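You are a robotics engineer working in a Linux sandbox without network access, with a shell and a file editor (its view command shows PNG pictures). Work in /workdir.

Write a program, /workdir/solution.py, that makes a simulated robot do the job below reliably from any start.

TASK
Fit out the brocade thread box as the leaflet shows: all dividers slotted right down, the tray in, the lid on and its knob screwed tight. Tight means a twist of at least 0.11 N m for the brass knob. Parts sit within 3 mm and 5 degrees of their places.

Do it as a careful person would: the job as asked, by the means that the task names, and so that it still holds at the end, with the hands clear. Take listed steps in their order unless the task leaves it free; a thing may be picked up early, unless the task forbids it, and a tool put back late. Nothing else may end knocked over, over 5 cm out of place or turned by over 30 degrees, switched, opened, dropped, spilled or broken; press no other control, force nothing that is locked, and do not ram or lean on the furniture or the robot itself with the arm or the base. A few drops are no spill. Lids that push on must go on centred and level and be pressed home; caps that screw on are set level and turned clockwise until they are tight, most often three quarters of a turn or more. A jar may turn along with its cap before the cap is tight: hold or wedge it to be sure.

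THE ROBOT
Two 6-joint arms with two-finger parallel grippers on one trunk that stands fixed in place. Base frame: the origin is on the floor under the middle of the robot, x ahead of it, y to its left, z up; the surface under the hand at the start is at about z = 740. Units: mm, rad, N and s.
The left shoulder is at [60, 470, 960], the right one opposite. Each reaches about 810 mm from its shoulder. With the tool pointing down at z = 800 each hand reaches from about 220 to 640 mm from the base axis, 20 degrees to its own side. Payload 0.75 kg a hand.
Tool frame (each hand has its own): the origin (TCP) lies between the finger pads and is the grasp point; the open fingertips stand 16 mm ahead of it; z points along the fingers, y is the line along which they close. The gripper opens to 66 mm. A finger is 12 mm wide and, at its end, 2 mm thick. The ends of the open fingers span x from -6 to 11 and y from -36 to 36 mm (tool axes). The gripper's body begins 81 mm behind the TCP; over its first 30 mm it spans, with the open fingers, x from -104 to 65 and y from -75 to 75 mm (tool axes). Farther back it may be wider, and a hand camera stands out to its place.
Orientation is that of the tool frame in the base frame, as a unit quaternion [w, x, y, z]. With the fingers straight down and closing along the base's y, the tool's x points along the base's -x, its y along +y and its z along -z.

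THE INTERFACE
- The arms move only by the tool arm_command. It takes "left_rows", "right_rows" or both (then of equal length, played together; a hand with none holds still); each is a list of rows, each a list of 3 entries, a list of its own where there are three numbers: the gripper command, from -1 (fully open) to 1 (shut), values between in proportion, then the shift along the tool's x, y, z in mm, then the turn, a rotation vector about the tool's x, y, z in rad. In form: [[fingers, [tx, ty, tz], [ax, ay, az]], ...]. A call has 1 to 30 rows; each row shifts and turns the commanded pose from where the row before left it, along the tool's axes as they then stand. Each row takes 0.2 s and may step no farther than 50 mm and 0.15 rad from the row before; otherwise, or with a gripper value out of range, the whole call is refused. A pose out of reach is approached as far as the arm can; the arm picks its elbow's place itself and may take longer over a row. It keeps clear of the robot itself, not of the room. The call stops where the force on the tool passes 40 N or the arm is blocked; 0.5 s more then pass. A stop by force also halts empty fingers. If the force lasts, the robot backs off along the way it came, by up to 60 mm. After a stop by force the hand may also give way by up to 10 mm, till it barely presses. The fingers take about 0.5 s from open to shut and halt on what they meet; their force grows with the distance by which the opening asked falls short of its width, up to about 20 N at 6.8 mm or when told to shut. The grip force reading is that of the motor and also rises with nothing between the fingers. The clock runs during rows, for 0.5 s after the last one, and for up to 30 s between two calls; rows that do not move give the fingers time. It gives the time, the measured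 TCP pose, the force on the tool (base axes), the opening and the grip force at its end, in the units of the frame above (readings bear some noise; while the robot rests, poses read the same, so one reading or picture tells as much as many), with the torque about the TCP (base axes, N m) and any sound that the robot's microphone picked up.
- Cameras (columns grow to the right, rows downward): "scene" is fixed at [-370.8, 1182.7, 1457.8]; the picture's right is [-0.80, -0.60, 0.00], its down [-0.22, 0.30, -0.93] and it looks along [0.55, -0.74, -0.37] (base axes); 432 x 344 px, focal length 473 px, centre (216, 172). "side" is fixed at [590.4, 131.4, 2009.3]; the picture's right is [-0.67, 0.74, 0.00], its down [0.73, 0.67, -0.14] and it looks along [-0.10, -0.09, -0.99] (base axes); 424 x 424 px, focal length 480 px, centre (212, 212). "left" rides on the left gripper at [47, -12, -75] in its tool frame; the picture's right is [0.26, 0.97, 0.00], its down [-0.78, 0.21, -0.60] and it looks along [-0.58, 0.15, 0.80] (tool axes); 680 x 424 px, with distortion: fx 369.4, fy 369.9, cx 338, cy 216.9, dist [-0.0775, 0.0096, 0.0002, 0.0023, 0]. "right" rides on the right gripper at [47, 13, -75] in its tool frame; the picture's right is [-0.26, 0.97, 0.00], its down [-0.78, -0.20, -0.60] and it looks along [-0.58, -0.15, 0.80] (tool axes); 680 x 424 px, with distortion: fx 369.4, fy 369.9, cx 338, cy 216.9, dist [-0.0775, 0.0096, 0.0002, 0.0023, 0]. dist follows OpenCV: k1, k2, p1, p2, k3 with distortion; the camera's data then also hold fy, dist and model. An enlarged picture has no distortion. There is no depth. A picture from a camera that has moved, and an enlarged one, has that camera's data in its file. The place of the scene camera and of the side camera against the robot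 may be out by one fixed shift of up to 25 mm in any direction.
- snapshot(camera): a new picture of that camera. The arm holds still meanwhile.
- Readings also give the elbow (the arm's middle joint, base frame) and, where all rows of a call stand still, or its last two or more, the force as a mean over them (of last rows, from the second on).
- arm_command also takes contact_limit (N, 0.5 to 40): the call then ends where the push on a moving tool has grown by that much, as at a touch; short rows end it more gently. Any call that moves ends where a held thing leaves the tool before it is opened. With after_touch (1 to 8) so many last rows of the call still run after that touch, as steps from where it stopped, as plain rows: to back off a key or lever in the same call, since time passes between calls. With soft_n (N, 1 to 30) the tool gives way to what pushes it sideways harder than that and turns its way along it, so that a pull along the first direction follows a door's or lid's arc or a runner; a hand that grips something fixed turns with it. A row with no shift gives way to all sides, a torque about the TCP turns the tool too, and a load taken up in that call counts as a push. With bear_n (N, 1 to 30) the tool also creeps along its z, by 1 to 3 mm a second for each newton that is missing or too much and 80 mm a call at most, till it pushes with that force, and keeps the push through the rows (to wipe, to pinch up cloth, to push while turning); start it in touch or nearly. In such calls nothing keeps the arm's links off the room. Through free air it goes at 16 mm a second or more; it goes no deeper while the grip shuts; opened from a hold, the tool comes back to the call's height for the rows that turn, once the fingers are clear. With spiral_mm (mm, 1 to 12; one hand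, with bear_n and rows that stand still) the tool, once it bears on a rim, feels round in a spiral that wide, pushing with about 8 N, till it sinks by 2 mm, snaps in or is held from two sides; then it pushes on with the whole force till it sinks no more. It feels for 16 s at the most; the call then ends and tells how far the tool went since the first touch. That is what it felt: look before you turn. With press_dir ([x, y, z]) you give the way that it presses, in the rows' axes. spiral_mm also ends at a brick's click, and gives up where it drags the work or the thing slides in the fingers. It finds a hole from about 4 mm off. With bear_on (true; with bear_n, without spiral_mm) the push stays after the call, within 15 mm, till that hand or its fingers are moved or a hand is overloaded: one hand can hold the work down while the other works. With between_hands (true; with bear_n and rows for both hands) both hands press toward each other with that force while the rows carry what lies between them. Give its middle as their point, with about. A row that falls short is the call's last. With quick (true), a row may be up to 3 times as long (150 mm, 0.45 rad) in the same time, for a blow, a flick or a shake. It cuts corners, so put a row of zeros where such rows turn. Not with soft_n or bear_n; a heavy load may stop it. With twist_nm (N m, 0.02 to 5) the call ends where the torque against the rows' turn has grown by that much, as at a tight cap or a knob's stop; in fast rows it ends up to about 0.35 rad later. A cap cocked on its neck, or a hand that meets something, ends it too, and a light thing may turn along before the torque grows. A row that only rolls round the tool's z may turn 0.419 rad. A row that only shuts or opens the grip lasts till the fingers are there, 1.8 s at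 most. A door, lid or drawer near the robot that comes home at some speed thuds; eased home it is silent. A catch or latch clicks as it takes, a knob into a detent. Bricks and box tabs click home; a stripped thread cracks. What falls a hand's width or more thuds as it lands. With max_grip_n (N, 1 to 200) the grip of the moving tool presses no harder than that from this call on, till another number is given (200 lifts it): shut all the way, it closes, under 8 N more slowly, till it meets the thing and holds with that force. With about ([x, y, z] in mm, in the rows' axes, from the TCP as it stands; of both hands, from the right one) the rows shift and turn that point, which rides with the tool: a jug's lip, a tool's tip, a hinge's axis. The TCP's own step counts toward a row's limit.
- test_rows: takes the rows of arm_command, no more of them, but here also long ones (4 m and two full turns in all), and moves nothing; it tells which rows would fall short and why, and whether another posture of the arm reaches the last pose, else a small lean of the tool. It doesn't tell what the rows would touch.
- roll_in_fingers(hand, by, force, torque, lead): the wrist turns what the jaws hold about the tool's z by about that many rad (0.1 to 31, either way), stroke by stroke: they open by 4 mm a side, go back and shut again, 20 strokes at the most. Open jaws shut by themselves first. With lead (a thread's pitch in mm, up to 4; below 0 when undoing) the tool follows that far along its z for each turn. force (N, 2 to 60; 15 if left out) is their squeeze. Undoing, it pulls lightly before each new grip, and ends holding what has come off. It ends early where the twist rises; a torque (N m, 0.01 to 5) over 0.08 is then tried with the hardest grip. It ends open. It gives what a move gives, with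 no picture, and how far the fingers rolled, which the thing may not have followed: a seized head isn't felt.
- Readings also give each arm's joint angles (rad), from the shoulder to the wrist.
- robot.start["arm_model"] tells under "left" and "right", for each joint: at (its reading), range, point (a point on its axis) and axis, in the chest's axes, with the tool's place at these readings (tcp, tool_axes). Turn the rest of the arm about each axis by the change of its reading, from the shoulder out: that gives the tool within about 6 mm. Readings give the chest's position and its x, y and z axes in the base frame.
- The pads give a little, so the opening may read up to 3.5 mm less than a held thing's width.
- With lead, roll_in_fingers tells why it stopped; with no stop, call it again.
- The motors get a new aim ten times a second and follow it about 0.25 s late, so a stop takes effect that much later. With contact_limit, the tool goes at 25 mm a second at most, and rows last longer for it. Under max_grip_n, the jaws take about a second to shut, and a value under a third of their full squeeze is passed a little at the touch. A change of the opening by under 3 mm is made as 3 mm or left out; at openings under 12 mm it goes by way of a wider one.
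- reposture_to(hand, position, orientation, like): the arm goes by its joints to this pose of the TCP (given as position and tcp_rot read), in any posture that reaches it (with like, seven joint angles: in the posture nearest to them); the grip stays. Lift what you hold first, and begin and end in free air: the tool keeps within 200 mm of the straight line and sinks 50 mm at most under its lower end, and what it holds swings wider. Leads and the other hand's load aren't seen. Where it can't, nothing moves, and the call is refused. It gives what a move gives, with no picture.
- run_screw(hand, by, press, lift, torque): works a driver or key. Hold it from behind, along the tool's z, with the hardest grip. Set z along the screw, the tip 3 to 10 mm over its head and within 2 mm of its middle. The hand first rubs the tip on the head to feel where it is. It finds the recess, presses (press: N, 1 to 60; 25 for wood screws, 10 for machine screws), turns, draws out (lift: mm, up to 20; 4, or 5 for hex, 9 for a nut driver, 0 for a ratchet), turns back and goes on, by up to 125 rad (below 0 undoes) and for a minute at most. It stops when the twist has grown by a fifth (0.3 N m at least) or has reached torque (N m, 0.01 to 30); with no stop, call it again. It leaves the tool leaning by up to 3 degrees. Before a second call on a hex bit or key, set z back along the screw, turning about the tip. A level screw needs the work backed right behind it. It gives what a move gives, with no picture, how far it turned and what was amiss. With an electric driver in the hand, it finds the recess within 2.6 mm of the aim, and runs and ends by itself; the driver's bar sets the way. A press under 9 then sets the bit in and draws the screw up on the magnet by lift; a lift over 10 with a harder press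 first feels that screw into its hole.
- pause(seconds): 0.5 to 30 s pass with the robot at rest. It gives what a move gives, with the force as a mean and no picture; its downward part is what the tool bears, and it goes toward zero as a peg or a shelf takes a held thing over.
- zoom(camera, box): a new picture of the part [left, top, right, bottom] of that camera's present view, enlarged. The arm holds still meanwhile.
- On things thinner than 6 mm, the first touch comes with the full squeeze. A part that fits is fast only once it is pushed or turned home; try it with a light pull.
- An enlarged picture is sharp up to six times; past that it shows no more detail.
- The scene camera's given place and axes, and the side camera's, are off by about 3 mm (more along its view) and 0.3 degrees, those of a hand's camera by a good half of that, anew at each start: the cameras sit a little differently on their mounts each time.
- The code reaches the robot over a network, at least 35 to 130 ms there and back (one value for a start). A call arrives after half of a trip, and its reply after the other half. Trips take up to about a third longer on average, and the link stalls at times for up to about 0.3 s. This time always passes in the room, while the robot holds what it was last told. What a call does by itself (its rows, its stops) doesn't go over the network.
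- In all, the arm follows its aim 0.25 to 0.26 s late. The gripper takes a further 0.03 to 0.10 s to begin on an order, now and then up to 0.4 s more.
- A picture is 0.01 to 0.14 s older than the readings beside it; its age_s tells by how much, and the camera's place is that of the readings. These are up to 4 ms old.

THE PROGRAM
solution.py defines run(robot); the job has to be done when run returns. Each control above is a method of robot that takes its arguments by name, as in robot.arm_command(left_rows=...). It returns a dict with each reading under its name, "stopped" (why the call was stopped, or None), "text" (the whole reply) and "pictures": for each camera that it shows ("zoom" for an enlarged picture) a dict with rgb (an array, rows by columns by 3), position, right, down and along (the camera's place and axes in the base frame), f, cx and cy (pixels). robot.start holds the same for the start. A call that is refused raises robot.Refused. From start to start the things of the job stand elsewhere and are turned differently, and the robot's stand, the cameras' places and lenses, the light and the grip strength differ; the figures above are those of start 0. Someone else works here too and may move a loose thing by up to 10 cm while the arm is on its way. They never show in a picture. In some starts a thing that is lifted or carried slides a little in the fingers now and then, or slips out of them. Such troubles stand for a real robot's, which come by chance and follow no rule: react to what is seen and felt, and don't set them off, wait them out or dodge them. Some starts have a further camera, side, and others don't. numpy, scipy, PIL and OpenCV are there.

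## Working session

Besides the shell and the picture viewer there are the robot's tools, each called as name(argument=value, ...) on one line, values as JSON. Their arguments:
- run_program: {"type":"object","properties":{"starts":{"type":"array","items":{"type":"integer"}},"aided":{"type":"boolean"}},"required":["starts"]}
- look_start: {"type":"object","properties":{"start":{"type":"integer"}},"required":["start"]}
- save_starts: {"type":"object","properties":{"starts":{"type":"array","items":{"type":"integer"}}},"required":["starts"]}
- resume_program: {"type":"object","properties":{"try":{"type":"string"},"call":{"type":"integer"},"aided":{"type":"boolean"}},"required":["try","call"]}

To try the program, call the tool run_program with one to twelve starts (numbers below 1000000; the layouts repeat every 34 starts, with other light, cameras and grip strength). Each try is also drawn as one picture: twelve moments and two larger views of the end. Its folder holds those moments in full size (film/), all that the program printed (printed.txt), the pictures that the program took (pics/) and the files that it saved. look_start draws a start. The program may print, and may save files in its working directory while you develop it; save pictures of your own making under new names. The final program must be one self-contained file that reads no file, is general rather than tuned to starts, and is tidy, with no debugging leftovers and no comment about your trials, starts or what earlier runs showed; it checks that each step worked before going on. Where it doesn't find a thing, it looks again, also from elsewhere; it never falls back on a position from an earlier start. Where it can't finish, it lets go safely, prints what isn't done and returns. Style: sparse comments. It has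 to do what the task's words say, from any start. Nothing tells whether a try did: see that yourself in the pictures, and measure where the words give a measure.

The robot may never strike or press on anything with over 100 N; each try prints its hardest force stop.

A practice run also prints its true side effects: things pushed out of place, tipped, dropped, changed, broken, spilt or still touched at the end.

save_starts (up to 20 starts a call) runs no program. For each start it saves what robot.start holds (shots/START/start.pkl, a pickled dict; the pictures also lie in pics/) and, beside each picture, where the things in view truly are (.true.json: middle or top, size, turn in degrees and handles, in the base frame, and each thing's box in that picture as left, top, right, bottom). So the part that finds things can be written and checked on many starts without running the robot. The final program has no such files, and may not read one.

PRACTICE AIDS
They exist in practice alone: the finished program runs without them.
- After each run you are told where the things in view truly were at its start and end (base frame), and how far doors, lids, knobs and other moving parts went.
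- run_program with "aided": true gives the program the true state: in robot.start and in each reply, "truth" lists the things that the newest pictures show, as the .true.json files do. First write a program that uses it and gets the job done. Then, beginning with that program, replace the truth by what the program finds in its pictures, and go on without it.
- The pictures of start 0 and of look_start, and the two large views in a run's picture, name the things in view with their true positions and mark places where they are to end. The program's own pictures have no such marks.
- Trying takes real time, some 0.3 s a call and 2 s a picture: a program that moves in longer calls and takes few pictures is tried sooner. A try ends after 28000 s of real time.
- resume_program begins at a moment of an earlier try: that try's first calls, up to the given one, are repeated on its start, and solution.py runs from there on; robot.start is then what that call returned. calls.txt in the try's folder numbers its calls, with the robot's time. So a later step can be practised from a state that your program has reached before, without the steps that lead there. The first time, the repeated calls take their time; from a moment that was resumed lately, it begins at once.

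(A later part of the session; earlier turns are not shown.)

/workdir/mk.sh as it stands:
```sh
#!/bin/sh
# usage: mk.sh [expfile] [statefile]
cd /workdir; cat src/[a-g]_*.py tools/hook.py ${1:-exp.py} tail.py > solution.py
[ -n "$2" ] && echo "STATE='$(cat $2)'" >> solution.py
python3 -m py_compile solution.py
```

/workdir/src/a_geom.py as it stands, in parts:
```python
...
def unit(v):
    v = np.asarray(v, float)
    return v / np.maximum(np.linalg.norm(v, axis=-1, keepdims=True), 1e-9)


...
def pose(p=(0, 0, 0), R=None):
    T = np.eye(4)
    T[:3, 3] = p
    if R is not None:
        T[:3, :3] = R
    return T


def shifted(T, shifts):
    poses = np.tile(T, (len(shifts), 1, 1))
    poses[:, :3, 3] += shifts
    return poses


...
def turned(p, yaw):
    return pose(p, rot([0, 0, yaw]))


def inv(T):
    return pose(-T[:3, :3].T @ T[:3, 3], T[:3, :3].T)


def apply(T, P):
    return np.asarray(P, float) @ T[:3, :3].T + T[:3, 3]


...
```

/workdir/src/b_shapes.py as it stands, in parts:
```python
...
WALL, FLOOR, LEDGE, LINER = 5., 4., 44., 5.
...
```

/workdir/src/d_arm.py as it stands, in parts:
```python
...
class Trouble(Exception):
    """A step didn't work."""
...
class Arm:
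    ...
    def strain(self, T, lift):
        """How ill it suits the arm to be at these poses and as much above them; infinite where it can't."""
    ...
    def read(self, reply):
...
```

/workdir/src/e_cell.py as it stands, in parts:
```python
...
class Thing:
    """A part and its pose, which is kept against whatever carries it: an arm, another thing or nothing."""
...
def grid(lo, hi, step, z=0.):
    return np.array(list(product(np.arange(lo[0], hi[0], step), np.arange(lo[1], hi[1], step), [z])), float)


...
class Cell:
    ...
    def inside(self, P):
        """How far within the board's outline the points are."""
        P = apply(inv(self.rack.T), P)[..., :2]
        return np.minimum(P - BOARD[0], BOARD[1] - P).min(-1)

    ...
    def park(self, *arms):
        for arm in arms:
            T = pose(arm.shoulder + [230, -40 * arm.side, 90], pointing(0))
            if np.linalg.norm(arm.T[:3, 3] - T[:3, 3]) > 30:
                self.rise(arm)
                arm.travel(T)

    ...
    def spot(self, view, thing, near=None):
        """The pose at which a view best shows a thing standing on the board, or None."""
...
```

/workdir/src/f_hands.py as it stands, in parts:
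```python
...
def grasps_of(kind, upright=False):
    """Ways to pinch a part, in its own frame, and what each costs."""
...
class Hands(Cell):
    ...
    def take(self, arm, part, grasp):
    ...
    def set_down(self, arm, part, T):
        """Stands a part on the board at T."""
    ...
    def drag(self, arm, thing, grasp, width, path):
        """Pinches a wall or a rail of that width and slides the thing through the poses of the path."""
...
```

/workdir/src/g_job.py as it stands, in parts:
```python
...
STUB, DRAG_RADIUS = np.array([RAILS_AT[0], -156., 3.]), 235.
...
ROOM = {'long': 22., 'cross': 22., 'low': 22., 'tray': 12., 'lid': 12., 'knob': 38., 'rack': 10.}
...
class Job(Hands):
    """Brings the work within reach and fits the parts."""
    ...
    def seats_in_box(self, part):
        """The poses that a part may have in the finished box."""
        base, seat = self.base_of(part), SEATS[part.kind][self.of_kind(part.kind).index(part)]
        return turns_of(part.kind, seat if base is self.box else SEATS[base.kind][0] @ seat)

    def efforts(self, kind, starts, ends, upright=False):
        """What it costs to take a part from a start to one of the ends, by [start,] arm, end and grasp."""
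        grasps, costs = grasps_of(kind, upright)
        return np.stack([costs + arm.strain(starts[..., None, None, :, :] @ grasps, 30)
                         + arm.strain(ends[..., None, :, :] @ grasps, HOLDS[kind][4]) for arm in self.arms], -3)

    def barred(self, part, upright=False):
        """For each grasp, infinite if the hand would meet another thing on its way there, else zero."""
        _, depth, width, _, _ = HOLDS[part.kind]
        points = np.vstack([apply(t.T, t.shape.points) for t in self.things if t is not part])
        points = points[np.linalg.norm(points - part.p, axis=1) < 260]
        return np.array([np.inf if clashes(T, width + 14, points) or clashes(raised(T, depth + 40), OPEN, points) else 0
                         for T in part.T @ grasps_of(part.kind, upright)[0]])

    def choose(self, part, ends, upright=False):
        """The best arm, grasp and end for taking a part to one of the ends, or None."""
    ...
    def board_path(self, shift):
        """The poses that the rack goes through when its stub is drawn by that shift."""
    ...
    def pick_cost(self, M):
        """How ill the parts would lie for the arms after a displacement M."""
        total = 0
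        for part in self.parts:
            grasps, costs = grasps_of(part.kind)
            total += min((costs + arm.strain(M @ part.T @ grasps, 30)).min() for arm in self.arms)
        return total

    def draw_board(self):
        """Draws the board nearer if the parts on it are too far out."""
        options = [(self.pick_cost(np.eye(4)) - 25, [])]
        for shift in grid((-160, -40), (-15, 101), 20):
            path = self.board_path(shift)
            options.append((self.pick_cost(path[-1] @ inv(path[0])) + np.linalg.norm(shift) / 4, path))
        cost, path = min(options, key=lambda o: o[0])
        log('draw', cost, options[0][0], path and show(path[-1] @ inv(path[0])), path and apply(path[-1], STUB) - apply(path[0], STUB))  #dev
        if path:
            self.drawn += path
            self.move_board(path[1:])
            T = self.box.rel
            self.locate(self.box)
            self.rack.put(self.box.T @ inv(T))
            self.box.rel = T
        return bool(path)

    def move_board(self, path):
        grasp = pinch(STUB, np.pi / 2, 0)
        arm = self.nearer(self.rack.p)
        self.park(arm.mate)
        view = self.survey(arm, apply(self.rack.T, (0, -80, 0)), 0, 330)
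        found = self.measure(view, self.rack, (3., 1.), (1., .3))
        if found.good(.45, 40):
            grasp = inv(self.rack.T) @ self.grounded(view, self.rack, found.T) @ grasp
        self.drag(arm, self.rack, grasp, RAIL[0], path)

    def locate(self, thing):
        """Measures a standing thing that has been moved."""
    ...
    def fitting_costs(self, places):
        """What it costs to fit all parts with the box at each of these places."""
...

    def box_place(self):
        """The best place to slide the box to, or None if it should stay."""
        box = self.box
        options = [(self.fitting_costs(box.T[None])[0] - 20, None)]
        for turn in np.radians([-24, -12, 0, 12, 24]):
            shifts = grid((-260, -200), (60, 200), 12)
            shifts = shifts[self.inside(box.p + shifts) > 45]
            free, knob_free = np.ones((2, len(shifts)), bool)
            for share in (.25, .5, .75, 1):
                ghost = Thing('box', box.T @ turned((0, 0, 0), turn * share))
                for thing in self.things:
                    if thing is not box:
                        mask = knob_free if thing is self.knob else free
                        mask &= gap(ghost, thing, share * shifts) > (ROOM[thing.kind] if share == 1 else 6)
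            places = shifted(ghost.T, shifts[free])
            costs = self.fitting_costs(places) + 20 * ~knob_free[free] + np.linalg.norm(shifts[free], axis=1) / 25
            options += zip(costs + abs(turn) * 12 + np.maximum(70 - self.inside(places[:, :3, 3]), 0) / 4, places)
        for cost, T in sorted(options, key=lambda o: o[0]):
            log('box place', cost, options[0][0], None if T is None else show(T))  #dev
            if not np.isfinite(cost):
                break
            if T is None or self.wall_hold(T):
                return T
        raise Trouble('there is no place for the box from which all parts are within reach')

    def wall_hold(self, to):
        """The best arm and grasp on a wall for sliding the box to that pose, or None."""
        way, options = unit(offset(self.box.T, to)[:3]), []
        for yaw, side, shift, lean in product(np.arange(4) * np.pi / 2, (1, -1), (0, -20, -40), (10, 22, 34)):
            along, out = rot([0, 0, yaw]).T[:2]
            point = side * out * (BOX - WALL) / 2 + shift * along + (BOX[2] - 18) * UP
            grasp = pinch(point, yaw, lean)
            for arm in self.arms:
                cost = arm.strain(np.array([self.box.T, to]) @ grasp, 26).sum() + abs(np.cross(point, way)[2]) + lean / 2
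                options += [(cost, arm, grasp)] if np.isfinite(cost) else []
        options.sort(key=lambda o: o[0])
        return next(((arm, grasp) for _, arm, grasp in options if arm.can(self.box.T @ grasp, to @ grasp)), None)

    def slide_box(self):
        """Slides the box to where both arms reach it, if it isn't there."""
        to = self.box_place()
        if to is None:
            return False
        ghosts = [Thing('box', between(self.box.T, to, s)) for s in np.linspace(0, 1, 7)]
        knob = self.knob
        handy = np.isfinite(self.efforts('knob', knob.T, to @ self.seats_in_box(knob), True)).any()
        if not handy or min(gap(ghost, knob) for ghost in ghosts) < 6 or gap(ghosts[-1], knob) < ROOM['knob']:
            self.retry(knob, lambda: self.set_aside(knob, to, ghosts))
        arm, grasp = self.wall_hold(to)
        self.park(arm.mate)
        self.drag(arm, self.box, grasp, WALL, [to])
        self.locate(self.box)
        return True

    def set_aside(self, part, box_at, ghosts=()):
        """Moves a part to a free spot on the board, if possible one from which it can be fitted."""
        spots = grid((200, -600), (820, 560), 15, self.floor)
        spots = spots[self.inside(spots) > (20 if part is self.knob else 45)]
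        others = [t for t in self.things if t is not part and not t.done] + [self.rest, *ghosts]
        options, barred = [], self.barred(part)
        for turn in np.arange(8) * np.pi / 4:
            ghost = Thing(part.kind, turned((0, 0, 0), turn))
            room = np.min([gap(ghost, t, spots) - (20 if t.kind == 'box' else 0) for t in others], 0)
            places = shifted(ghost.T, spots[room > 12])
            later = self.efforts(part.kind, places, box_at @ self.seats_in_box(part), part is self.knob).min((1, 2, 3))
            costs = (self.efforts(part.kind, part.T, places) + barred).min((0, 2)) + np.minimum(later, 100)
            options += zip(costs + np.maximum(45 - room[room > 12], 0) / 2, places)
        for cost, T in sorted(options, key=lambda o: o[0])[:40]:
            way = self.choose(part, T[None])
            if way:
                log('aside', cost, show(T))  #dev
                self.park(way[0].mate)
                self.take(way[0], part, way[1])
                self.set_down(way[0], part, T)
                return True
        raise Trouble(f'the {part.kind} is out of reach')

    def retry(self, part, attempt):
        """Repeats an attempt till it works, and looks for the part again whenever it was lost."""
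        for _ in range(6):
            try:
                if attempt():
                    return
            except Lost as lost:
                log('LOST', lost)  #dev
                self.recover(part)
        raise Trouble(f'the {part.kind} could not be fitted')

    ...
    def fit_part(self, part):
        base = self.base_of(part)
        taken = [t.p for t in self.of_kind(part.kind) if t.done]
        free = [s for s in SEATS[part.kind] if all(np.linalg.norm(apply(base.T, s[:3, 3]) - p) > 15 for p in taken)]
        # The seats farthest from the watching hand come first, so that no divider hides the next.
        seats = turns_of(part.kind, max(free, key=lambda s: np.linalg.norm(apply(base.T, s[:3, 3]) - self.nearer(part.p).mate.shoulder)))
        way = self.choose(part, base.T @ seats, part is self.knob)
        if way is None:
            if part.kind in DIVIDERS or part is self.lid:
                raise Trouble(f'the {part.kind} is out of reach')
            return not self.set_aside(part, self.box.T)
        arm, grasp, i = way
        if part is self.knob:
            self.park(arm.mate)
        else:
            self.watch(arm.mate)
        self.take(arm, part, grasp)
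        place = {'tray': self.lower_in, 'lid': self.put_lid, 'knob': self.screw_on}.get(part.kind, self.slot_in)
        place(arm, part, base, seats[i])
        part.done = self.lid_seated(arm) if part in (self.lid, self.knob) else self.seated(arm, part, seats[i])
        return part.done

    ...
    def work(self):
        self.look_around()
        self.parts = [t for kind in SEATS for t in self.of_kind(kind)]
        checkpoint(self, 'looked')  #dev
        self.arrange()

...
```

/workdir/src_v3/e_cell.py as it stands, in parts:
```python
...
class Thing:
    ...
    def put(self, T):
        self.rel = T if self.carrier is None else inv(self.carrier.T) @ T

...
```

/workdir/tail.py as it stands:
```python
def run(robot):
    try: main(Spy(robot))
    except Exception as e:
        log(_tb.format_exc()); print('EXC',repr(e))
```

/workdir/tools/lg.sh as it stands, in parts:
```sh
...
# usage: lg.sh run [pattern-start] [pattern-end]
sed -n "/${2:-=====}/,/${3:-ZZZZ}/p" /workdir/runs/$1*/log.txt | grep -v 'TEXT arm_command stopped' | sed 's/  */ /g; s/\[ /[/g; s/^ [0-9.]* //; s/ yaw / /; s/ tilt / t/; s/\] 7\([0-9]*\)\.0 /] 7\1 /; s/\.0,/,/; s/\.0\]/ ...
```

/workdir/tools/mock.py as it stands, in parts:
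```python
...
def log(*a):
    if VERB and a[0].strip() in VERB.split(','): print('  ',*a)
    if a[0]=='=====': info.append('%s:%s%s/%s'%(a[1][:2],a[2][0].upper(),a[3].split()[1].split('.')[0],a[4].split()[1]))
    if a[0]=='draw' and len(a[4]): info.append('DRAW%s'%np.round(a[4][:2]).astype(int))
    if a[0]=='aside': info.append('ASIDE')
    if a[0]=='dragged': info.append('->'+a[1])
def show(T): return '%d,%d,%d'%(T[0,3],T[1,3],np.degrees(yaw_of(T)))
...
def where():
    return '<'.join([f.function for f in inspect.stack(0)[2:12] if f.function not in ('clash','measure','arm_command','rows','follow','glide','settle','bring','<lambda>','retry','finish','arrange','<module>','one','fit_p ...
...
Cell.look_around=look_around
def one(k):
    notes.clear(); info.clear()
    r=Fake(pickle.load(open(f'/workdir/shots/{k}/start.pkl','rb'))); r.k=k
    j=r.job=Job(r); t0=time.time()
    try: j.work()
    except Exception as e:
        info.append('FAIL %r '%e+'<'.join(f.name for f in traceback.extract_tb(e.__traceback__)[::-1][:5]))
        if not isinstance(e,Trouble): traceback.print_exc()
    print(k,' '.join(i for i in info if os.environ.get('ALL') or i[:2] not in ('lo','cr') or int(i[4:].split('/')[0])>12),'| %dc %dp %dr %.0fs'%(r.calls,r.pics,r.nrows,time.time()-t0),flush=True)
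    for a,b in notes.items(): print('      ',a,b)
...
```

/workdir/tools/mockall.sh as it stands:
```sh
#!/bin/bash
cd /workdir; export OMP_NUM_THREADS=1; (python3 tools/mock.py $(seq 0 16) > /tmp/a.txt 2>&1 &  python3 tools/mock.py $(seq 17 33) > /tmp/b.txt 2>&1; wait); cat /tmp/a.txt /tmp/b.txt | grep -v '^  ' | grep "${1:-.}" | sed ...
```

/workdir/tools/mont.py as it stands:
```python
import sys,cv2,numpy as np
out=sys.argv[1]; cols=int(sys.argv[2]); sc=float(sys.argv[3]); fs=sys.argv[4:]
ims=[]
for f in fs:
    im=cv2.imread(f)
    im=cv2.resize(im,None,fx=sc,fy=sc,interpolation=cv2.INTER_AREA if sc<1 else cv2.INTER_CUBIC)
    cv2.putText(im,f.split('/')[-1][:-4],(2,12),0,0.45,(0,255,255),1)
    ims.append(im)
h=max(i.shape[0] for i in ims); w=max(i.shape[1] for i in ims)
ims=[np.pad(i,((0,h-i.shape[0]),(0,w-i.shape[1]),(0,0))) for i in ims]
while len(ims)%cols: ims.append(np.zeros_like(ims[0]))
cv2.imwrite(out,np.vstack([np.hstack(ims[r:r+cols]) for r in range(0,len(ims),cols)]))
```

```bash
cd /workdir && python3 - <<'E'
s=open('src/g_job.py').read()
def between(a,b,new):
    global s
    i=s.index(a); j=s.index(b); s=s[:i]+new+s[j:]
between('    def draw_board','    def move_board','''    def draw_board(self):
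        """Draws the board nearer if the parts on it are too far out."""
        home, shifts = self.rack.T, grid((-160, -40), (-15, 101), 20)
        paths = [(np.linalg.norm(shift) / 4 + 25, self.board_path(shift)) for shift in shifts]
        paths.sort(key=lambda o: o[0] + self.pick_cost(o[1][-1] @ inv(home)))
        options = []
        for cost, path in [(0, [home])] + paths:
            self.rack.put(path[-1])
            if np.isfinite(self.pick_cost(np.eye(4))):
                options.append((cost + self.box_places()[0][0], path))
            if sum(np.isfinite(o[0]) for o in options) > 4:
                break
        self.rack.put(home)
        cost, path = min(options, key=lambda o: o[0], default=(0, [home]))
        log('draw', cost, [round(o[0]) for o in options if np.isfinite(o[0])], show(path[-1] @ inv(path[0])), apply(path[-1], STUB) - apply(path[0], STUB))  #dev
        if len(path) > 1:
            self.drawn = path
            self.move_board(path[1:])
            on_board = self.box.rel
            self.locate(self.box)
            self.rack.put(self.box.T @ inv(on_board))
            self.box.rel = on_board

''')
between('    def box_place(','    def wall_hold','''    def box_places(self):
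        """The places that the box can be slid to, with their costs, best first; None stands for where it is."""
        box = self.box
        options = [(self.fitting_costs(box.T[None])[0], None)]
        shifts = grid((-260, -200), (30, 200), 12)
        shifts = shifts[self.inside(box.p + shifts) > 45]
        for turn in np.radians([-24, -12, 0, 12, 24]):
            free, knob_free = np.ones((2, len(shifts)), bool)
            for share in (.25, .5, .75, 1):
                ghost = Thing('box', box.T @ turned((0, 0, 0), turn * share))
                for thing in self.things:
                    if thing is not box:
                        mask = knob_free if thing is self.knob else free
                        mask &= gap(ghost, thing, share * shifts) > (ROOM[thing.kind] if share == 1 else 6)
            places = shifted(ghost.T, shifts[free])
            costs = self.fitting_costs(places) + 20 + 20 * ~knob_free[free] + np.linalg.norm(shifts[free], axis=1) / 25
            options += zip(costs + abs(turn) * 12 + np.maximum(70 - self.inside(places[:, :3, 3]), 0) / 4, places)
        return sorted(options, key=lambda o: o[0])

''')
between('    def slide_box','    def retry','''    def slide_box(self):
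        """Slides the box to where both arms reach it; false if it is there already."""
        for cost, to in self.box_places():
            log('box place', cost, None if to is None else show(to))  #dev
            if not np.isfinite(cost):
                raise Trouble('there is no place for the box from which all parts are within reach')
            if to is None:
                return False
            if self.wall_hold(to):
                break
        knob, ghosts = self.knob, [Thing('box', between(self.box.T, to, s)) for s in np.linspace(0, 1, 7)]
        for hops in range(4):
            clear = min(gap(ghost, knob) for ghost in ghosts) > 5 and gap(ghosts[-1], knob) > ROOM['knob'] - 8
            handy = np.isfinite(self.efforts('knob', knob.T, to @ self.seats_in_box(knob), True)).any()
            if clear and (handy or hops > 1):
                arm, grasp = self.wall_hold(to)
                self.park(arm.mate)
                self.drag(arm, self.box, grasp, WALL, [to])
                self.locate(self.box)
                return True
            self.retry(knob, lambda: self.set_aside(knob, ghosts))
        raise Trouble('the knob stays in the way of the box')

    def set_aside(self, part, boxes):
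        """Moves a part to a spot clear of the boxes from which it can be fitted to the last, or toward such a spot."""
        spots = grid((200, -600), (820, 560), 15, self.floor)
        spots = spots[self.inside(spots) > (20 if part is self.knob else 45)]
        others = [t for t in self.things if t is not part and not t.done] + [self.rest]
        seats, upright = boxes[-1].T @ self.seats_in_box(part), part is self.knob
        fitters = [arm for arm in self.arms if np.isfinite(arm.strain(seats[:, None] @ grasps_of(part.kind, upright)[0], 30)).any()]
        options, barred, (grasps, leans) = [], self.barred(part), grasps_of(part.kind)
        for turn in np.arange(8) * np.pi / 4:
            ghost = Thing(part.kind, turned((0, 0, 0), turn))
            room = np.min([gap(ghost, t, spots) - (25 if t is self.box else 0) for t in others], 0)
            free, places, room = spots[room > 12], shifted(ghost.T, spots[room > 12]), room[room > 12]
            later = self.efforts(part.kind, places, seats, upright).min((1, 2, 3))
            margin = np.min([gap(ghost, box, free) for box in boxes] + [gap(ghost, boxes[-1], free) - 25], 0)
            later[margin < 15] = np.inf
            later += np.maximum(40 - margin, 0) / 2
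            for arm in fitters:
                leeway = gap(ghost, self.box, free + 90 * unit((arm.shoulder - free) * [1, 1, 0]))
                relay = 60 + (leans + arm.strain(places[:, None] @ grasps, 30)).min(1)
                later = np.where(leeway > 45, np.minimum(later, relay), later)
            costs = (self.efforts(part.kind, part.T, places) + barred).min((0, 2)) + later
            options += zip(costs + np.maximum(40 - room, 0) / 2, places)
        for cost, T in sorted(options, key=lambda o: o[0])[:40]:
            way = np.isfinite(cost) and self.choose(part, T[None])
            if way:
                log('aside', cost, show(T))  #dev
                self.park(way[0].mate)
                self.take(way[0], part, way[1])
                self.set_down(way[0], part, T)
                return True
        raise Trouble(f'the {part.kind} is out of reach')

''')
s=s.replace("self.set_aside(part, self.box.T)","self.set_aside(part, [self.box])")
open('src/g_job.py','w').write(s)
def sub(f,a,b,n=1):
    s=open(f).read(); assert a in s,(f,a); open(f,'w').write(s.replace(a,b,n))
sub('tools/mock.py',"if a[0]=='draw' and len(a[4]):","if a[0]=='draw':")
sub('tools/mock.py',"info.append('ASIDE')","info.append('ASIDE '+a[2])")
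sub('tools/mock.py',"def one(k):",'''if os.environ.get('LATE'):
    _fp=Job.fit_part
    def fp(self,t):
        if t in (self.tray,self.knob) and not hasattr(t,'moved'):
            t.moved=1; rng=np.random.default_rng(self.robot.k+int(os.environ['LATE']))
            for _ in range(100):
                d=np.r_[rng.uniform(-100,100,2),0]
                if 50<np.linalg.norm(d)<100 and self.inside(t.p+d)>15 and all(gap(t,o,d)>8 for o in self.things+[self.rest] if o is not t): t.put(pose(d)@t.T); break
        return _fp(self,t)
    Job.fit_part=fp
def one(k):''')
E
time tools/mockall.sh; MOVE=1 tools/mockall.sh 'FAIL'; LATE=1 tools/mockall.sh 'FAIL'
```

```text
0 DRAW[-60   0] ->448,216,-83 kn:R0/0 ASIDE 455,-225,180 ->343,0,-107 tr:R7/9 li:R3/9 kn:R0/0 ->505,199,-89 
1 DRAW[-80 -40] ->479,288,-79 kn:L52/27 ASIDE 545,420,-90 ->392,51,-103 tr:R11/18 li:R18/27 kn:L0/0 ->555,299,-89 
2 DRAW[-120   20] ->489,398,-79 kn:L6/0 ASIDE 380,255,45 ->416,54,-103 tr:R15/24 li:R74/45 kn:L0/0 ->605,350,-89 
3 DRAW[-40   0] ->467,261,-85 kn:R0/0 ASIDE 425,-375,-135 ->365,7,-109 tr:R4/9 li:R3/9 kn:R8/0 ->504,249,-90 
4 DRAW[-40 -40] ->468,227,-83 ->352,22,-95 tr:R6/9 li:R3/9 kn:R11/0 ->505,249,-90 
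5 DRAW[-120  -40] ->489,298,-75 kn:L39/27 ASIDE 545,435,0 ->395,79,-88 tr:R25/27 li:R48/36 kn:L0/0 ->605,300,-89 
6 DRAW[-80   0] ->478,321,-82 kn:L0/0 ASIDE 545,450,180 ->394,47,-106 tr:R9/18 li:R16/27 kn:L0/0 ->555,300,-89 
7 DRAW[0 0] ->334,6,-113 tr:R9/6 li:R3/9 kn:R1/0 
8 DRAW[-100    0] ->459,227,-80 kn:R1/0 ASIDE 365,-180,180 ->360,2,-104 tr:R6/9 li:R7/18 kn:R4/0 ->554,200,-89 
9 DRAW[0 0] kn:L4/9 ASIDE 530,420,-90 ->335,7,-113 tr:R5/3 li:R3/9 kn:L1/0 
10 DRAW[0 0] kn:R0/0 ASIDE 425,-375,0 ->335,6,-114 tr:R7/3 li:R3/9 kn:R2/0 
11 DRAW[-20   0] ->486,305,-87 kn:L0/0 ASIDE 440,420,45 ->375,26,-111 lo:L15/15 tr:R5/12 li:R6/18 kn:L1/0 ->505,299,-89 
12 DRAW[-20  20] ->485,322,-89 kn:L1/0 ASIDE 440,435,180 ->369,30,-113 lo:L14/12 tr:R5/12 li:R6/18 kn:L1/0 ->505,299,-89 
13 DRAW[-120   20] ->489,348,-79 kn:L1/0 ASIDE 545,480,-45 ->416,52,-103 tr:R14/21 li:R41/36 kn:L1/0 ->605,300,-89 
14 DRAW[-120  -40] ->489,298,-76 kn:L49/27 ASIDE 545,435,0 ->419,67,-100 tr:R22/27 li:R52/36 kn:L0/0 ->605,300,-89 
15 DRAW[-120  -40] ->489,298,-76 kn:L45/27 ASIDE 545,435,90 ->407,67,-88 tr:R25/27 li:R47/36 kn:L0/0 ->605,300,-89 
16 DRAW[-80  20] ->478,288,-83 kn:L3/0 ASIDE 545,405,-45 ->376,24,-107 tr:R6/12 li:R7/18 kn:L1/0 ->555,249,-89 
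17 DRAW[-60   0] ->498,366,-84 kn:L1/0 ASIDE 440,480,135 ->393,41,-108 lo:L14/12 tr:R8/15 li:R22/27 kn:L0/0 ->555,350,-89 
18 DRAW[-40  20] ->466,328,-87 kn:L1/0 ASIDE 530,450,45 ->360,37,-99 tr:R6/12 li:R5/18 kn:L0/0 ->505,299,-89 
19 DRAW[-20  20] ->485,322,-89 kn:L1/0 ASIDE 440,435,0 ->370,19,-113 lo:L14/12 tr:R5/9 li:R6/9 kn:L1/0 ->505,299,-89 
20 DRAW[-60   0] ->498,366,-84 kn:L3/9 ASIDE 575,495,-90 ->393,54,-96 lo:L13/12 tr:R12/21 li:R21/27 kn:L0/0 ->555,349,-89 
21 DRAW[-100    0] ->459,226,-80 kn:R1/0 ASIDE 365,-180,180 ->359,2,-104 tr:R6/9 li:R7/18 kn:R4/0 ->554,199,-89 
22 DRAW[-80  20] ->478,338,-83 kn:L4/9 ASIDE 545,465,-45 ->388,38,-107 tr:R8/15 li:R16/27 kn:L0/0 ->555,300,-89 
23 DRAW[0 0] kn:R1/0 ASIDE 425,-180,-45 ->334,5,-113 tr:R7/9 li:R3/9 kn:R1/0 
24 DRAW[-40   0] ->467,261,-85 kn:R2/0 ASIDE 500,-375,45 ->353,7,-109 tr:R4/9 li:R3/9 kn:R5/0 ->505,250,-89 
25 DRAW[-120   20] ->489,348,-79 kn:L0/0 ASIDE 545,480,-45 ->416,52,-103 tr:R15/24 li:R41/36 kn:L1/0 ->605,300,-89 
26 DRAW[-80 -40] ->479,288,-79 kn:L39/27 ASIDE 545,420,90 ->392,39,-103 tr:R9/18 li:R18/27 kn:L0/0 ->555,300,-89 
27 DRAW[0 0] ->335,17,-102 tr:R7/6 li:R3/9 kn:R5/0 
28 DRAW[0 0] kn:L0/0 ASIDE 530,465,-45 ->334,45,-90 tr:R6/12 li:R2/9 kn:L0/0 
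29 DRAW[-80  20] ->428,188,-83 ->326,-27,-107 tr:R6/9 li:R4/9 kn:R0/0 ->504,149,-90 
30 DRAW[-60 -20] ->448,249,-82 ->348,10,-106 tr:R6/9 li:R3/9 kn:R4/0 ->505,249,-90 
31 DRAW[-40 -40] ->468,227,-83 ->352,22,-95 tr:R6/9 li:R3/9 kn:R12/0 ->505,250,-89 
32 DRAW[-120   40] ->489,365,-80 kn:L1/0 ASIDE 545,495,-135 ->411,44,-104 tr:R11/21 li:R40/36 kn:L1/0 ->605,300,-89 
33 DRAW[0 0] ->335,18,-113 tr:R6/9 li:R3/9 kn:R4/0 
few-box @sight<lid_seated<work 32 66
few-cross @sight<slot_in<work 11 84
hand1-low @drag<move_board<draw_board 13 1
hand3-lid @take 4 2
few-box @sight<lid_seated<work 33 66
few-cross @sight<slot_in<work 7 71
hand1-low @drag<move_board<draw_board 13 1
hand3-lid @take 3 3
tips-box @travel<approach<take 4 30
few-box @sight<lid_seated<fp 32 66
few-cross @sight<slot_in<fp 11 84
hand1-low @drag<move_board<draw_board 13 1
hand3-lid @take<fp 2 1
tips-box @travel<approach<take 1 30
tips-lid @travel<approach<take 1 34
tips-tray @travel<approach<take 1 22
real	2m37.387s
user	5m7.674s
sys	0m3.020s
```

```bash
cd /workdir && python3 - <<'E'
def sub(f,a,b,n=1):
    s=open(f).read(); assert a in s,(f,a); open(f,'w').write(s.replace(a,b,n))
sub('src/g_job.py',"(20 if part is self.knob else 45)","(27 if part is self.knob else 45)")
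E
cat > exp.py <<'E'
def main(robot):
    Job(robot).work(); log('FINISHED'); print('finished')
E
./mk.sh exp.py && wc solution.py
```

```text
 1857 11558 89048 solution.py
```

run_program(starts=[102,103,104,109,116,131], aided=true)

```text
start 102: the program ran to its end; ended at 166 s after 89 calls; force stops 0; side effects: none; picture: runs/033_start102/film.png
truly, at the start (base frame, mm): low divider middle [365.0, 200.0, 757.0], turned -90.0 degrees; cross divider middle [405.0, 200.0, 766.0], turned -90.0 degrees; low divider middle [445.0, 200.0, 757.0], turned -90.0 degrees; cross divider middle [485.0, 200.0, 766.0], turned -90.0 degrees; long divider middle [525.0, 200.0, 766.0], turned -90.0 degrees; low divider middle [565.0, 200.0, 757.0], turned -90.0 degrees; cross divider middle [605.0, 200.0, 766.0], turned -90.0 degrees; long divider middle [645.0, 200.0, 766.0], turned -90.0 degrees; lift-out tray middle [394.0, -393.0, 759.0], turned -69.0 degrees; brocade lid middle [595.0, -320.0, 768.0], turned -92.0 degrees; brass knob middle [336.0, -106.0, 755.0], turned -170.0 degrees; brocade thread box middle [525.0, -60.0, 785.0], turned -90.0 degrees; cartonnage board middle [505.0, -60.0, 749.0], turned -90.0 degrees
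truly, at the end (base frame, mm): low divider middle [365.0, 200.0, 757.0], turned -90.0 degrees; cross divider middle [405.0, 200.0, 766.0], turned -90.0 degrees; low divider middle [445.0, 200.0, 757.0], turned -90.0 degrees; cross divider middle [485.0, 200.0, 766.0], turned -90.0 degrees; long divider middle [525.0, 200.0, 766.0], turned -90.0 degrees; low divider middle [565.0, 200.0, 757.0], turned -90.0 degrees; cross divider middle [605.0, 200.0, 766.0], turned -90.0 degrees; long divider middle [645.0, 200.0, 766.0], turned -90.0 degrees; lift-out tray middle [394.0, -393.0, 759.0], turned -69.0 degrees; brocade lid middle [595.0, -320.0, 768.0], turned -92.0 degrees; brass knob middle [336.0, -106.0, 755.0], turned -170.0 degrees
EXC Trouble('the dividers were not all found')

start 103: the program ran to its end; ended at 317 s after 162 calls; force stops 0; side effects: none; picture: runs/033_start103/film.png
truly, at the start (base frame, mm): low divider middle [415.0, 300.0, 757.0], turned -90.0 degrees; cross divider middle [455.0, 300.0, 766.0], turned -90.0 degrees; low divider middle [495.0, 300.0, 757.0], turned -90.0 degrees; cross divider middle [535.0, 300.0, 766.0], turned -90.0 degrees; long divider middle [575.0, 300.0, 766.0], turned -90.0 degrees; low divider middle [615.0, 300.0, 757.0], turned -90.0 degrees; cross divider middle [655.0, 300.0, 766.0], turned -90.0 degrees; long divider middle [695.0, 300.0, 766.0], turned -90.0 degrees; lift-out tray middle [465.0, -220.0, 759.0], turned -87.0 degrees; brocade lid middle [645.0, -220.0, 768.0], turned -92.0 degrees; brass knob middle [414.0, -85.0, 755.0], turned 132.0 degrees; brocade thread box middle [575.0, 40.0, 785.0], turned -90.0 degrees; cartonnage board middle [555.0, 40.0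, 749.0], turned -90.0 degrees
truly, at the end (base frame, mm): low divider middle [341.0, 262.0, 757.0], turned -83.0 degrees; cross divider middle [379.0, 266.0, 766.0], turned -83.0 degrees; low divider middle [421.0, 271.0, 757.0], turned -83.0 degrees; cross divider middle [459.0, 276.0, 766.0], turned -83.0 degrees; long divider middle [499.0, 280.0, 766.0], turned -83.0 degrees; low divider middle [540.0, 285.0, 757.0], turned -83.0 degrees; cross divider middle [578.0, 289.0, 766.0], turned -83.0 degrees; long divider middle [618.0, 294.0, 766.0], turned -83.0 degrees; lift-out tray middle [450.0, -249.0, 759.0], turned -80.0 degrees; brocade lid middle [629.0, -228.0, 768.0], turned -85.0 degrees; brass knob middle [542.0, 396.0, 755.0], turned 132.0 degrees; brocade thread box middle [394.0, 52.0, 785.0], turned -107.0 degrees; cartonnage board middle [510.0, 20.0, 749.0], turned -83.0 degrees
EXC Trouble('a long divider is lost')

start 104: the program ran to its end; ended at 1117 s after 556 calls; force stops 0; side effects: none; picture: runs/033_start104/film.png
truly, at the start (base frame, mm): low divider middle [465.0, 350.0, 757.0], turned -90.0 degrees; cross divider middle [505.0, 350.0, 766.0], turned -90.0 degrees; low divider middle [545.0, 350.0, 757.0], turned -90.0 degrees; cross divider middle [585.0, 350.0, 766.0], turned -90.0 degrees; long divider middle [625.0, 350.0, 766.0], turned -90.0 degrees; low divider middle [665.0, 350.0, 757.0], turned -90.0 degrees; cross divider middle [705.0, 350.0, 766.0], turned -90.0 degrees; long divider middle [745.0, 350.0, 766.0], turned -90.0 degrees; lift-out tray middle [519.0, -245.0, 759.0], turned -102.0 degrees; brocade lid middle [695.0, -170.0, 768.0], turned -92.0 degrees; brass knob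 middle [416.0, -33.0, 755.0], turned 21.0 degrees; brocade thread box middle [625.0, 90.0, 785.0], turned -90.0 degrees; cartonnage board middle [605.0, 90.0, 749.0], turned -90.0 degrees
truly, at the end (base frame, mm): low divider middle [396.0, 3.0, 805.0], turned 163.0 degrees; cross divider middle [395.0, 3.0, 770.0], turned 163.0 degrees; low divider middle [410.0, 47.0, 804.0], turned -17.0 degrees; cross divider middle [409.0, 48.0, 770.0], turned -17.0 degrees; long divider middle [388.0, 54.0, 770.0], turned -107.0 degrees; low divider middle [424.0, 93.0, 804.0], turned -17.0 degrees; cross divider middle [422.0, 92.0, 770.0], turned -17.0 degrees; long divider middle [429.0, 41.0, 770.0], turned -107.0 degrees; lift-out tray middle [410.0, 48.0, 803.0], turned -107.0 degrees; brocade lid middle [409.0, 48.0, 828.0], turned -107.0 degrees; brass knob middle [441.0, 70.0, 842.0], turned -130.0 degrees
EXC Trouble('the knob was not found')

start 109: the program ran to its end; ended at 1171 s after 589 calls; force stops 0; side effects: none; picture: runs/033_start109/film.png
truly, at the start (base frame, mm): low divider middle [315.0, 250.0, 757.0], turned -90.0 degrees; cross divider middle [355.0, 250.0, 766.0], turned -90.0 degrees; low divider middle [395.0, 250.0, 757.0], turned -90.0 degrees; cross divider middle [435.0, 250.0, 766.0], turned -90.0 degrees; long divider middle [475.0, 250.0, 766.0], turned -90.0 degrees; low divider middle [515.0, 250.0, 757.0], turned -90.0 degrees; cross divider middle [555.0, 250.0, 766.0], turned -90.0 degrees; long divider middle [595.0, 250.0, 766.0], turned -90.0 degrees; lift-out tray middle [352.0, -357.0, 759.0], turned 72.0 degrees; brocade lid middle [545.0, -270.0, 768.0], turned -92.0 degrees; brass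 knob middle [275.0, -155.0, 755.0], turned -25.0 degrees; brocade thread box middle [475.0, -10.0, 785.0], turned -90.0 degrees; cartonnage board middle [455.0, -10.0, 749.0], turned -90.0 degrees
truly, at the end (base frame, mm): low divider middle [329.0, -45.0, 805.0], turned -25.0 degrees; cross divider middle [327.0, -45.0, 770.0], turned -26.0 degrees; low divider middle [348.0, -3.0, 804.0], turned -25.0 degrees; cross divider middle [348.0, -3.0, 770.0], turned -25.0 degrees; long divider middle [328.0, 6.0, 770.0], turned -115.0 degrees; low divider middle [368.0, 39.0, 804.0], turned -25.0 degrees; cross divider middle [367.0, 40.0, 770.0], turned -25.0 degrees; long divider middle [367.0, -12.0, 770.0], turned -115.0 degrees; lift-out tray middle [348.0, -3.0, 803.0], turned 65.0 degrees; brocade lid middle [347.0, -2.0, 828.0], turned -115.0 degrees; brass knob middle [363.0, -59.0, 842.0], turned -95.0 degrees
EXC Trouble('the knob was not found')

start 116: the program ran to its end; ended at 394 s after 205 calls; force stops 0; side effects: none; picture: runs/033_start116/film.png
truly, at the start (base frame, mm): low divider middle [465.0, 300.0, 757.0], turned -90.0 degrees; cross divider middle [505.0, 300.0, 766.0], turned -90.0 degrees; low divider middle [545.0, 300.0, 757.0], turned -90.0 degrees; cross divider middle [585.0, 300.0, 766.0], turned -90.0 degrees; long divider middle [625.0, 300.0, 766.0], turned -90.0 degrees; low divider middle [665.0, 300.0, 757.0], turned -90.0 degrees; cross divider middle [705.0, 300.0, 766.0], turned -90.0 degrees; long divider middle [745.0, 300.0, 766.0], turned -90.0 degrees; lift-out tray middle [492.0, -235.0, 759.0], turned 88.0 degrees; brocade lid middle [695.0, -220.0, 768.0], turned -92.0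 degrees; brass knob middle [459.0, -69.0, 755.0], turned -18.0 degrees; brocade thread box middle [625.0, 40.0, 785.0], turned -90.0 degrees; cartonnage board middle [605.0, 40.0, 749.0], turned -90.0 degrees
truly, at the end (base frame, mm): low divider middle [353.0, 262.0, 757.0], turned -80.0 degrees; cross divider middle [393.0, 268.0, 766.0], turned -80.0 degrees; low divider middle [432.0, 275.0, 757.0], turned -80.0 degrees; cross divider middle [472.0, 282.0, 766.0], turned -80.0 degrees; long divider middle [511.0, 288.0, 766.0], turned -80.0 degrees; low divider middle [550.0, 295.0, 757.0], turned -80.0 degrees; cross divider middle [590.0, 302.0, 766.0], turned -80.0 degrees; long divider middle [427.0, 55.0, 807.0], turned -92.0 degrees; lift-out tray middle [469.0, -261.0, 759.0], turned 98.0 degrees; brocade lid middle [667.0, -213.0, 768.0], turned -82.0 degrees; brass knob middle [551.0, 410.0, 755.0], turned -15.0 degrees; brocade thread box middle [409.0, 55.0, 785.0], turned -90.0 degrees; cartonnage board middle [535.0, 29.0, 749.0], turned -80.0 degrees
EXC Trouble('a long divider is lost')

start 131: the program ran to its end; ended at 278 s after 142 calls; force stops 0; side effects: none; picture: runs/033_start131/film.png
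truly, at the start (base frame, mm): low divider middle [365.0, 150.0, 757.0], turned -90.0 degrees; cross divider middle [405.0, 150.0, 766.0], turned -90.0 degrees; low divider middle [445.0, 150.0, 757.0], turned -90.0 degrees; cross divider middle [485.0, 150.0, 766.0], turned -90.0 degrees; long divider middle [525.0, 150.0, 766.0], turned -90.0 degrees; low divider middle [565.0, 150.0, 757.0], turned -90.0 degrees; cross divider middle [605.0, 150.0, 766.0], turned -90.0 degrees; long divider middle [645.0, 150.0, 766.0], turned -90.0 degrees; lift-out tray middle [415.0, -370.0, 759.0], turned -87.0 degrees; brocade lid middle [595.0, -370.0, 768.0], turned -92.0 degrees; brass knob middle [371.0, -228.0, 755.0], turned -2.0 degrees; brocade thread box middle [525.0, -110.0, 785.0], turned -90.0 degrees; cartonnage board middle [505.0, -110.0, 749.0], turned -90.0 degrees
truly, at the end (base frame, mm): low divider middle [310.0, 170.0, 757.0], turned -87.0 degrees; cross divider middle [350.0, 173.0, 766.0], turned -87.0 degrees; low divider middle [390.0, 175.0, 757.0], turned -87.0 degrees; cross divider middle [430.0, 177.0, 766.0], turned -87.0 degrees; long divider middle [470.0, 180.0, 766.0], turned -87.0 degrees; low divider middle [510.0, 182.0, 757.0], turned -87.0 degrees; cross divider middle [548.0, 184.0, 766.0], turned -87.0 degrees; long divider middle [588.0, 187.0, 766.0], turned -87.0 degrees; lift-out tray middle [390.0, -346.0, 759.0], turned -84.0 degrees; brocade lid middle [570.0, -335.0, 768.0], turned -89.0 degrees; brass knob middle [338.0, -207.0, 755.0], turned 1.0 degrees; brocade thread box middle [339.0, -25.0, 785.0], turned -109.0 degrees; cartonnage board middle [465.0, -81.0, 749.0], turned -87.0 degrees
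EXC Trouble('the long is out of reach')
```

```bash
cd /workdir && cat > tools/lg.py <<'E'
#!/usr/bin/env python3
# lg.py run_start from_call to_call [exclude-regex] [include-regex]
import sys,re,glob
d=glob.glob('/workdir/runs/%s*'%sys.argv[1].replace(':','_start'))[0]; a=int(sys.argv[2]); b=int(sys.argv[3])
ex=sys.argv[4] if len(sys.argv)>4 and sys.argv[4] else 'settle|TEXT'; inc=sys.argv[5] if len(sys.argv)>5 else ''
for l in open(d+'/log.txt'):
    m=re.match(r'\s*[\d.]+ c(\d+) (.*)',l)
    if not m or not a<=int(m[1])<=b or re.search(ex,m[2]) or not re.search(inc,m[2]): continue
    t=re.sub(r'\s+',' ',m[2]).replace('[ ','[').replace(' ]',']').replace(' yaw ',' ').replace(' tilt ',' t').replace('np.float64','')
    t=re.sub(r'(\d)\.0?(?=[ ,\]])',r'\1',t).replace('-0 ','0 ').replace('-0]','0]')
    print(m[1],t.strip()[:190])
E
chmod +x tools/lg.py; tools/lg.py 033:102 0 999 '' 'cards|calib|left \[|right \['; echo; tools/lg.py 033:103 60 999 '' 'cards|draw|drag|pinch|box place|aside|===|LOST' ; tools/lg.py 033:103 150 999; echo; tools/lg.py 033:131 60 999 '' 'cards|draw|drag|pinch|box place|aside|===|LOST'
```

```text
55 calib [523.2 -63.5 745.1] 89.7 t0 [0.6 0.9 0.6 0.4 0.8 0.7 0.6 0.3 0.7 0.4]
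55 left [-0.14 0.17 -0.3 1.21 0.28 0.51 0.01 0.06 -0.08 0.06] [-0.11 -0.09 -0.1] [0.14 0 0.02]
55 right [0.4 -0.08 0.24 -1.68 0.55 -4.33 0.03 -0.08 -0.09 0.03] [-0.05 -0.05 -0.08] [0.22 -0.03 -0.03]
73 calib [523.9 -63.6 744.2] 89.8 t0 [0.6 1.1 0.7 0.4 0.8 0.6 0.4 0.6 0.9 0.6 0.9 0.8 1.6 1.1 1.2 0.7]
73 left [-0.16 0.35 -0.39 1.18 0.24 0.61 0.05 0.06 -0.04 0.02] [-0.17 -0.16 0] [0.13 -0.03 0.02]
73 right [0.16 0.02 0.41 -1.49 0.31 -4.74 0.04 0 -0.14 0] [0.05 -0.05 -0.1] [0.3 -0.02 -0.05]
77 cards [((0.78), 'long'), ((0.72), 'cross'), (0.93, 'low'), ((0.73), 'long')]
80 cards [(1, 'long'), ((0.83), 'cross'), (0.82, 'low'), ((0.86), 'long'), ((0.75), 'cross'), (0.91, 'low'), (0.97, 'low')]
83 cards [(0.95, 'long'), ((0.75), 'cross'), (0.87, 'low'), ((0.76), 'long'), ((0.69), 'cross'), (0.91, 'low'), (0.88, 'low')]
86 cards [(0.95, 'long'), ((0.86), 'cross'), (0.9, 'low'), (0.91, 'long'), ((0.77), 'cross'), (0.89, 'low'), (0.96, 'low')]
89 cards [((0.81), 'long'), ((0.74), 'cross'), (0.87, 'low'), ((0.67), 'long'), (0.88, 'low'), ((0.67), 'cross'), (0.83, 'low')]

77 cards [(0.89, 'long'), ((0.8), 'cross'), ((0.98), 'low'), ((0.76), 'long')]
80 cards [(1.01, 'long'), ((0.91), 'cross'), (0.94, 'low'), (0.89, 'long'), ((0.81), 'cross'), (0.95, 'low'), ((0.73), 'cross'), (1.01, 'low')]
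90 draw 197.0837327361251 [197, 211, 204, 199, 217] [-14.5 -106.3 0] 10.2 t0 [-80 -40 0]
100 pinched rack 11.8 [0 0.6 0.2] [0 0 0] [3.6 -1.5 -0.3]
103 dragged [485.2 279.1 745.6] -81.8 t0.5 aim [484.5 282.4 744.5] -80.3 t0 12.2 [1.7 -1.1 0]
109 box place 141.20620123496394 [391.2 44.4 744.5] 72 t0.0
109 ===== knob left cost 48.4 lean 27
109 aside 54.29855038658173 [545 390 744.5] 0 t0.0
140 pinched box 4.8 [0.9 0.3 -1.1] [0.1 0.2 0] [-3.2 4.6 -0.9]
141 dragged [395 47.5 744.5] 72.8 t0.4 aim [391.2 44.4 744.5] 72 t0 4.8 [0.4 0.7 0.3]
147 box place 84.29803193763179 None
147 ===== long left cost 15.1 lean 15
155 LOST the long is not where it was
152 fit v035 long 0.55/132/207 [620.2 288 742.5] 96 t0.1 step [0.3 4.4 -0.4] [0 -0.1 -0.1] true [618, 294] 746 -83 6
155 fit v036 long 0.31/50/110 [619.7 290.7 743.6] 96.3 t0.2 step [1.9 -1 -0.9] [-0.2 -0.1 0.3] true [618, 294] 746 -83 6
155 LOST the long is not where it was
162 fit v037 long 0.53/134/196 [620.8 287.8 741.5] 96.4 t0.3 step [-1.1 -1.7 -3] [0.2 -0.3 0.4] true [618, 294] 746 -83 6
162 Traceback (most recent call last):

77 cards [(0.86, 'long'), ((0.82), 'cross'), (1.02, 'low'), ((0.81), 'long')]
80 cards [(1.01, 'long'), ((0.85), 'cross'), (0.96, 'low'), ((0.9), 'long'), ((0.75), 'cross'), (0.97, 'low'), ((0.71), 'cross'), (1.01, 'low')]
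90 draw 152.87364560935447 [172, 186, 154, 153, 189] [-42.6 -9.6 0] 5 t0 [-60 20 0]
101 pinched rack 11.7 [-0.1 -0.3 0.7] [0.2 -0.2 -0.1] [0.5 -1.1 -0.3]
103 dragged [451.8 177.2 747.4] -86.7 t0.8 aim [449 179.8 745.3] -85.6 t0 11.7 [1.5 -0.6 0.1]
110 box place 114.93312395765824 [330.1 -31.1 745.3] 68.7 t0.0
118 pinched box 4.6 [-0.3 0.6 -0.9] [-0.1 -0.1 0.1] [-0.4 0.4 -0.9]
120 dragged [336.8 -26.6 745.2] 70.1 t0.1 aim [330.1 -31.1 745.3] 68.7 t0 4.6 [1.8 -0.2 -0.4]
127 box place 80.81267897895924 None
127 ===== long left cost 16.5 lean 18
135 LOST the long is not where it was
```

```bash
cd /workdir && tools/lg.py 033:131 127 999;  tools/lg.py 033:116 147 999; tools/lg.py 033:102 77 80 '' 'fit' | grep -i 'cross' | head -40 | cut -c1-70 | awk '$4=="cross" && $5>"0.4"'; rm -f /tmp/m.png; python3 tools/mont.py /tmp/m.png 2 1 runs/033_start103/v035.jpg runs/033_start103/v036.jpg runs/033_start102/v024.jpg runs/033_start102/v025.jpg
```

```text
127 fit v031 box 0.90/350/356 [337.1 -26.1 745.3] 70.3 t0.2 step [0.6 -0.1 -0.1] [0.1 -0.1 0.2] true [339, -25] 746 -109 0
127 box place 80.81267897895924 None
127 CHECKPOINT 127 long
127 ===== long left cost 16.5 lean 18
132 fit v032 long 0.54/132/209 [587 182.2 744] 92.8 t0.1 step [-0.2 3.9 -0.7] [0 -0.1 0.1] true [588, 187] 746 -87 6
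135 fit v033 long 0.36/56/105 [586.6 184.7 744.2] 93.1 t0.2 step [1.9 -0.5 -1.1] [-0.2 -0.1 0.2] true [588, 187] 746 -87 6
135 LOST the long is not where it was
142 fit v034 long 0.57/148/209 [587.7 182.7 742.2] 93.1 t0.3 step [-0.1 -1.5 -3.1] [0.1 -0.3 0.2] true [588, 187] 746 -87 6
142 Traceback (most recent call last):
147 fit v033 box 0.82/311/316 [413.8 59.9 744.6] 88.7 t0.2 step [1.2 1.2 0.9] [0.2 0 0.3] true [408, 60] 746 -91 0
147 box place 116.30924694365662 None
147 CHECKPOINT 147 long
147 ===== long left cost 21 lean 18
152 fit v034 long 0.76/192/207 [638.3 303.1 744.4] 98.9 t0.2 step [-0.9 2.8 4.4] [0.1 0.2 -0.3] true [631, 308] 746 -80 0
155 fit v035 long 0.55/77/108 [639.9 304.2 743.5] 98.9 t0.1 step [1 -1.3 -0.3] [-0.1 0 0] true [631, 308] 746 -80 0
160 at grasp [-1 0.1 0.1] [0 -0.2 0.2]
161 shut 2 [-0.8 -0.9 -0.3]
162 lift 1.8 [1.2 -1.5 4.3] [0.4 0.2 0.2] [2.4 -0.2 -1.4]
167 fit v036 box 0.85/271/278 [412.5 58 745] 88.9 t0.1 step [-1.5 1.9 1.3] [0 -0.1 0.2] true [407, 60] 746 -91 0
167 fit v036 long 0.69/146/162 [437.4 58.6 833.5] 103.9 t1 step [-0.4 -1.2 -0.3] [-1.1 -0.2 0.9] true [430, 59] 836 -77 1
167 hover [1.3 -3.5 84.5] [-1 0 15] [-2.8 1.2 -0.1] 1.8
171 fit v037 box 0.88/304/310 [412.5 56.4 744.9] 88.4 t0.1 step [-1.6 0 -0.1] [0 0 -0.6] true [407, 58] 746 -91 0
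171 fit v037 long 0.71/93/107 [432.8 57.1 794] 89 t1.8 step [-0.3 0.4 -0.6] [-0.2 2 0.1] true [425, 58] 793 -91 2
171 square seen [1.5 1.2 45] [-0.2 2 0.6] [-0.3 0.2 -0.6] 1.8
177 in [0.5 0.2 39] [0 0.1 0.1] [0.8 -0.6 -1] 1.8
179 feel 2.2 [-0.1 -0.6 5.7] [-0.2 0.2 -0.1]
184 feel 1.8 [-0.6 -1.1 -1.1] [-0.2 -0.1 -0.2]
188 feel 1.8 [0 -0.6 0.7] [-0.3 -0.2 0]
192 feel 1.8 [0.1 -0.9 0.2] [0 0.1 0.1]
197 fit v038 box 0.84/335/355 [413.6 52.9 744.9] 89.6 t0.1 step [-3.4 -1.2 0] [0.1 0 1.2] true [409, 55] 746 -90 0
197 fit v038 long 0.06/12/114 [435.1 52.2 746] 91.5 t0.1 step [-0.5 0 -2.9] [0 0 1.9] true [427, 55] 783 -92 2
197 SEATED? long False [0 0 0]
202 fit v040 box 0.85/279/293 [414 54.7 745] 89.5 t0.3 step [1.8 -0.4 0.1] [0.2 -0.1 -0.1] true [409, 55] 746 -90 0
202 fit v040 long 0.04/11/170 [435.6 54.6 749.8] 88.7 t0.3 step [0.2 0 0.9] [0 0 -0.9] true [427, 55] 783 -92 2
202 SEATED? long False [0 0 0]
202 LOST the long is not in its seat
205 fit v041 long 0.53/131/187 [448.2 47.1 752.6] 88.4 t0.9 step [-7.2 -12.7 3.7] [0.5 0.5 -1.2] true [427, 55] 783 -92 2
205 Traceback (most recent call last):
77 fit v024 cross 0.63/140/164 [605.5 196.3 743.5] 89.7 t0.1 step [-0.
80 fit v025 cross 0.70/152/162 [606.5 196.6 743.7] 89.9 t0.1 step [-0.
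80 fit v025 cross 0.64/134/164 [486.4 196.9 742] 89.8 t0.1 step [0.1 0
80 fit v025 cross 0.53/125/164 [406 197.2 741.6] 89.8 t0.1 step [0.6 0
```

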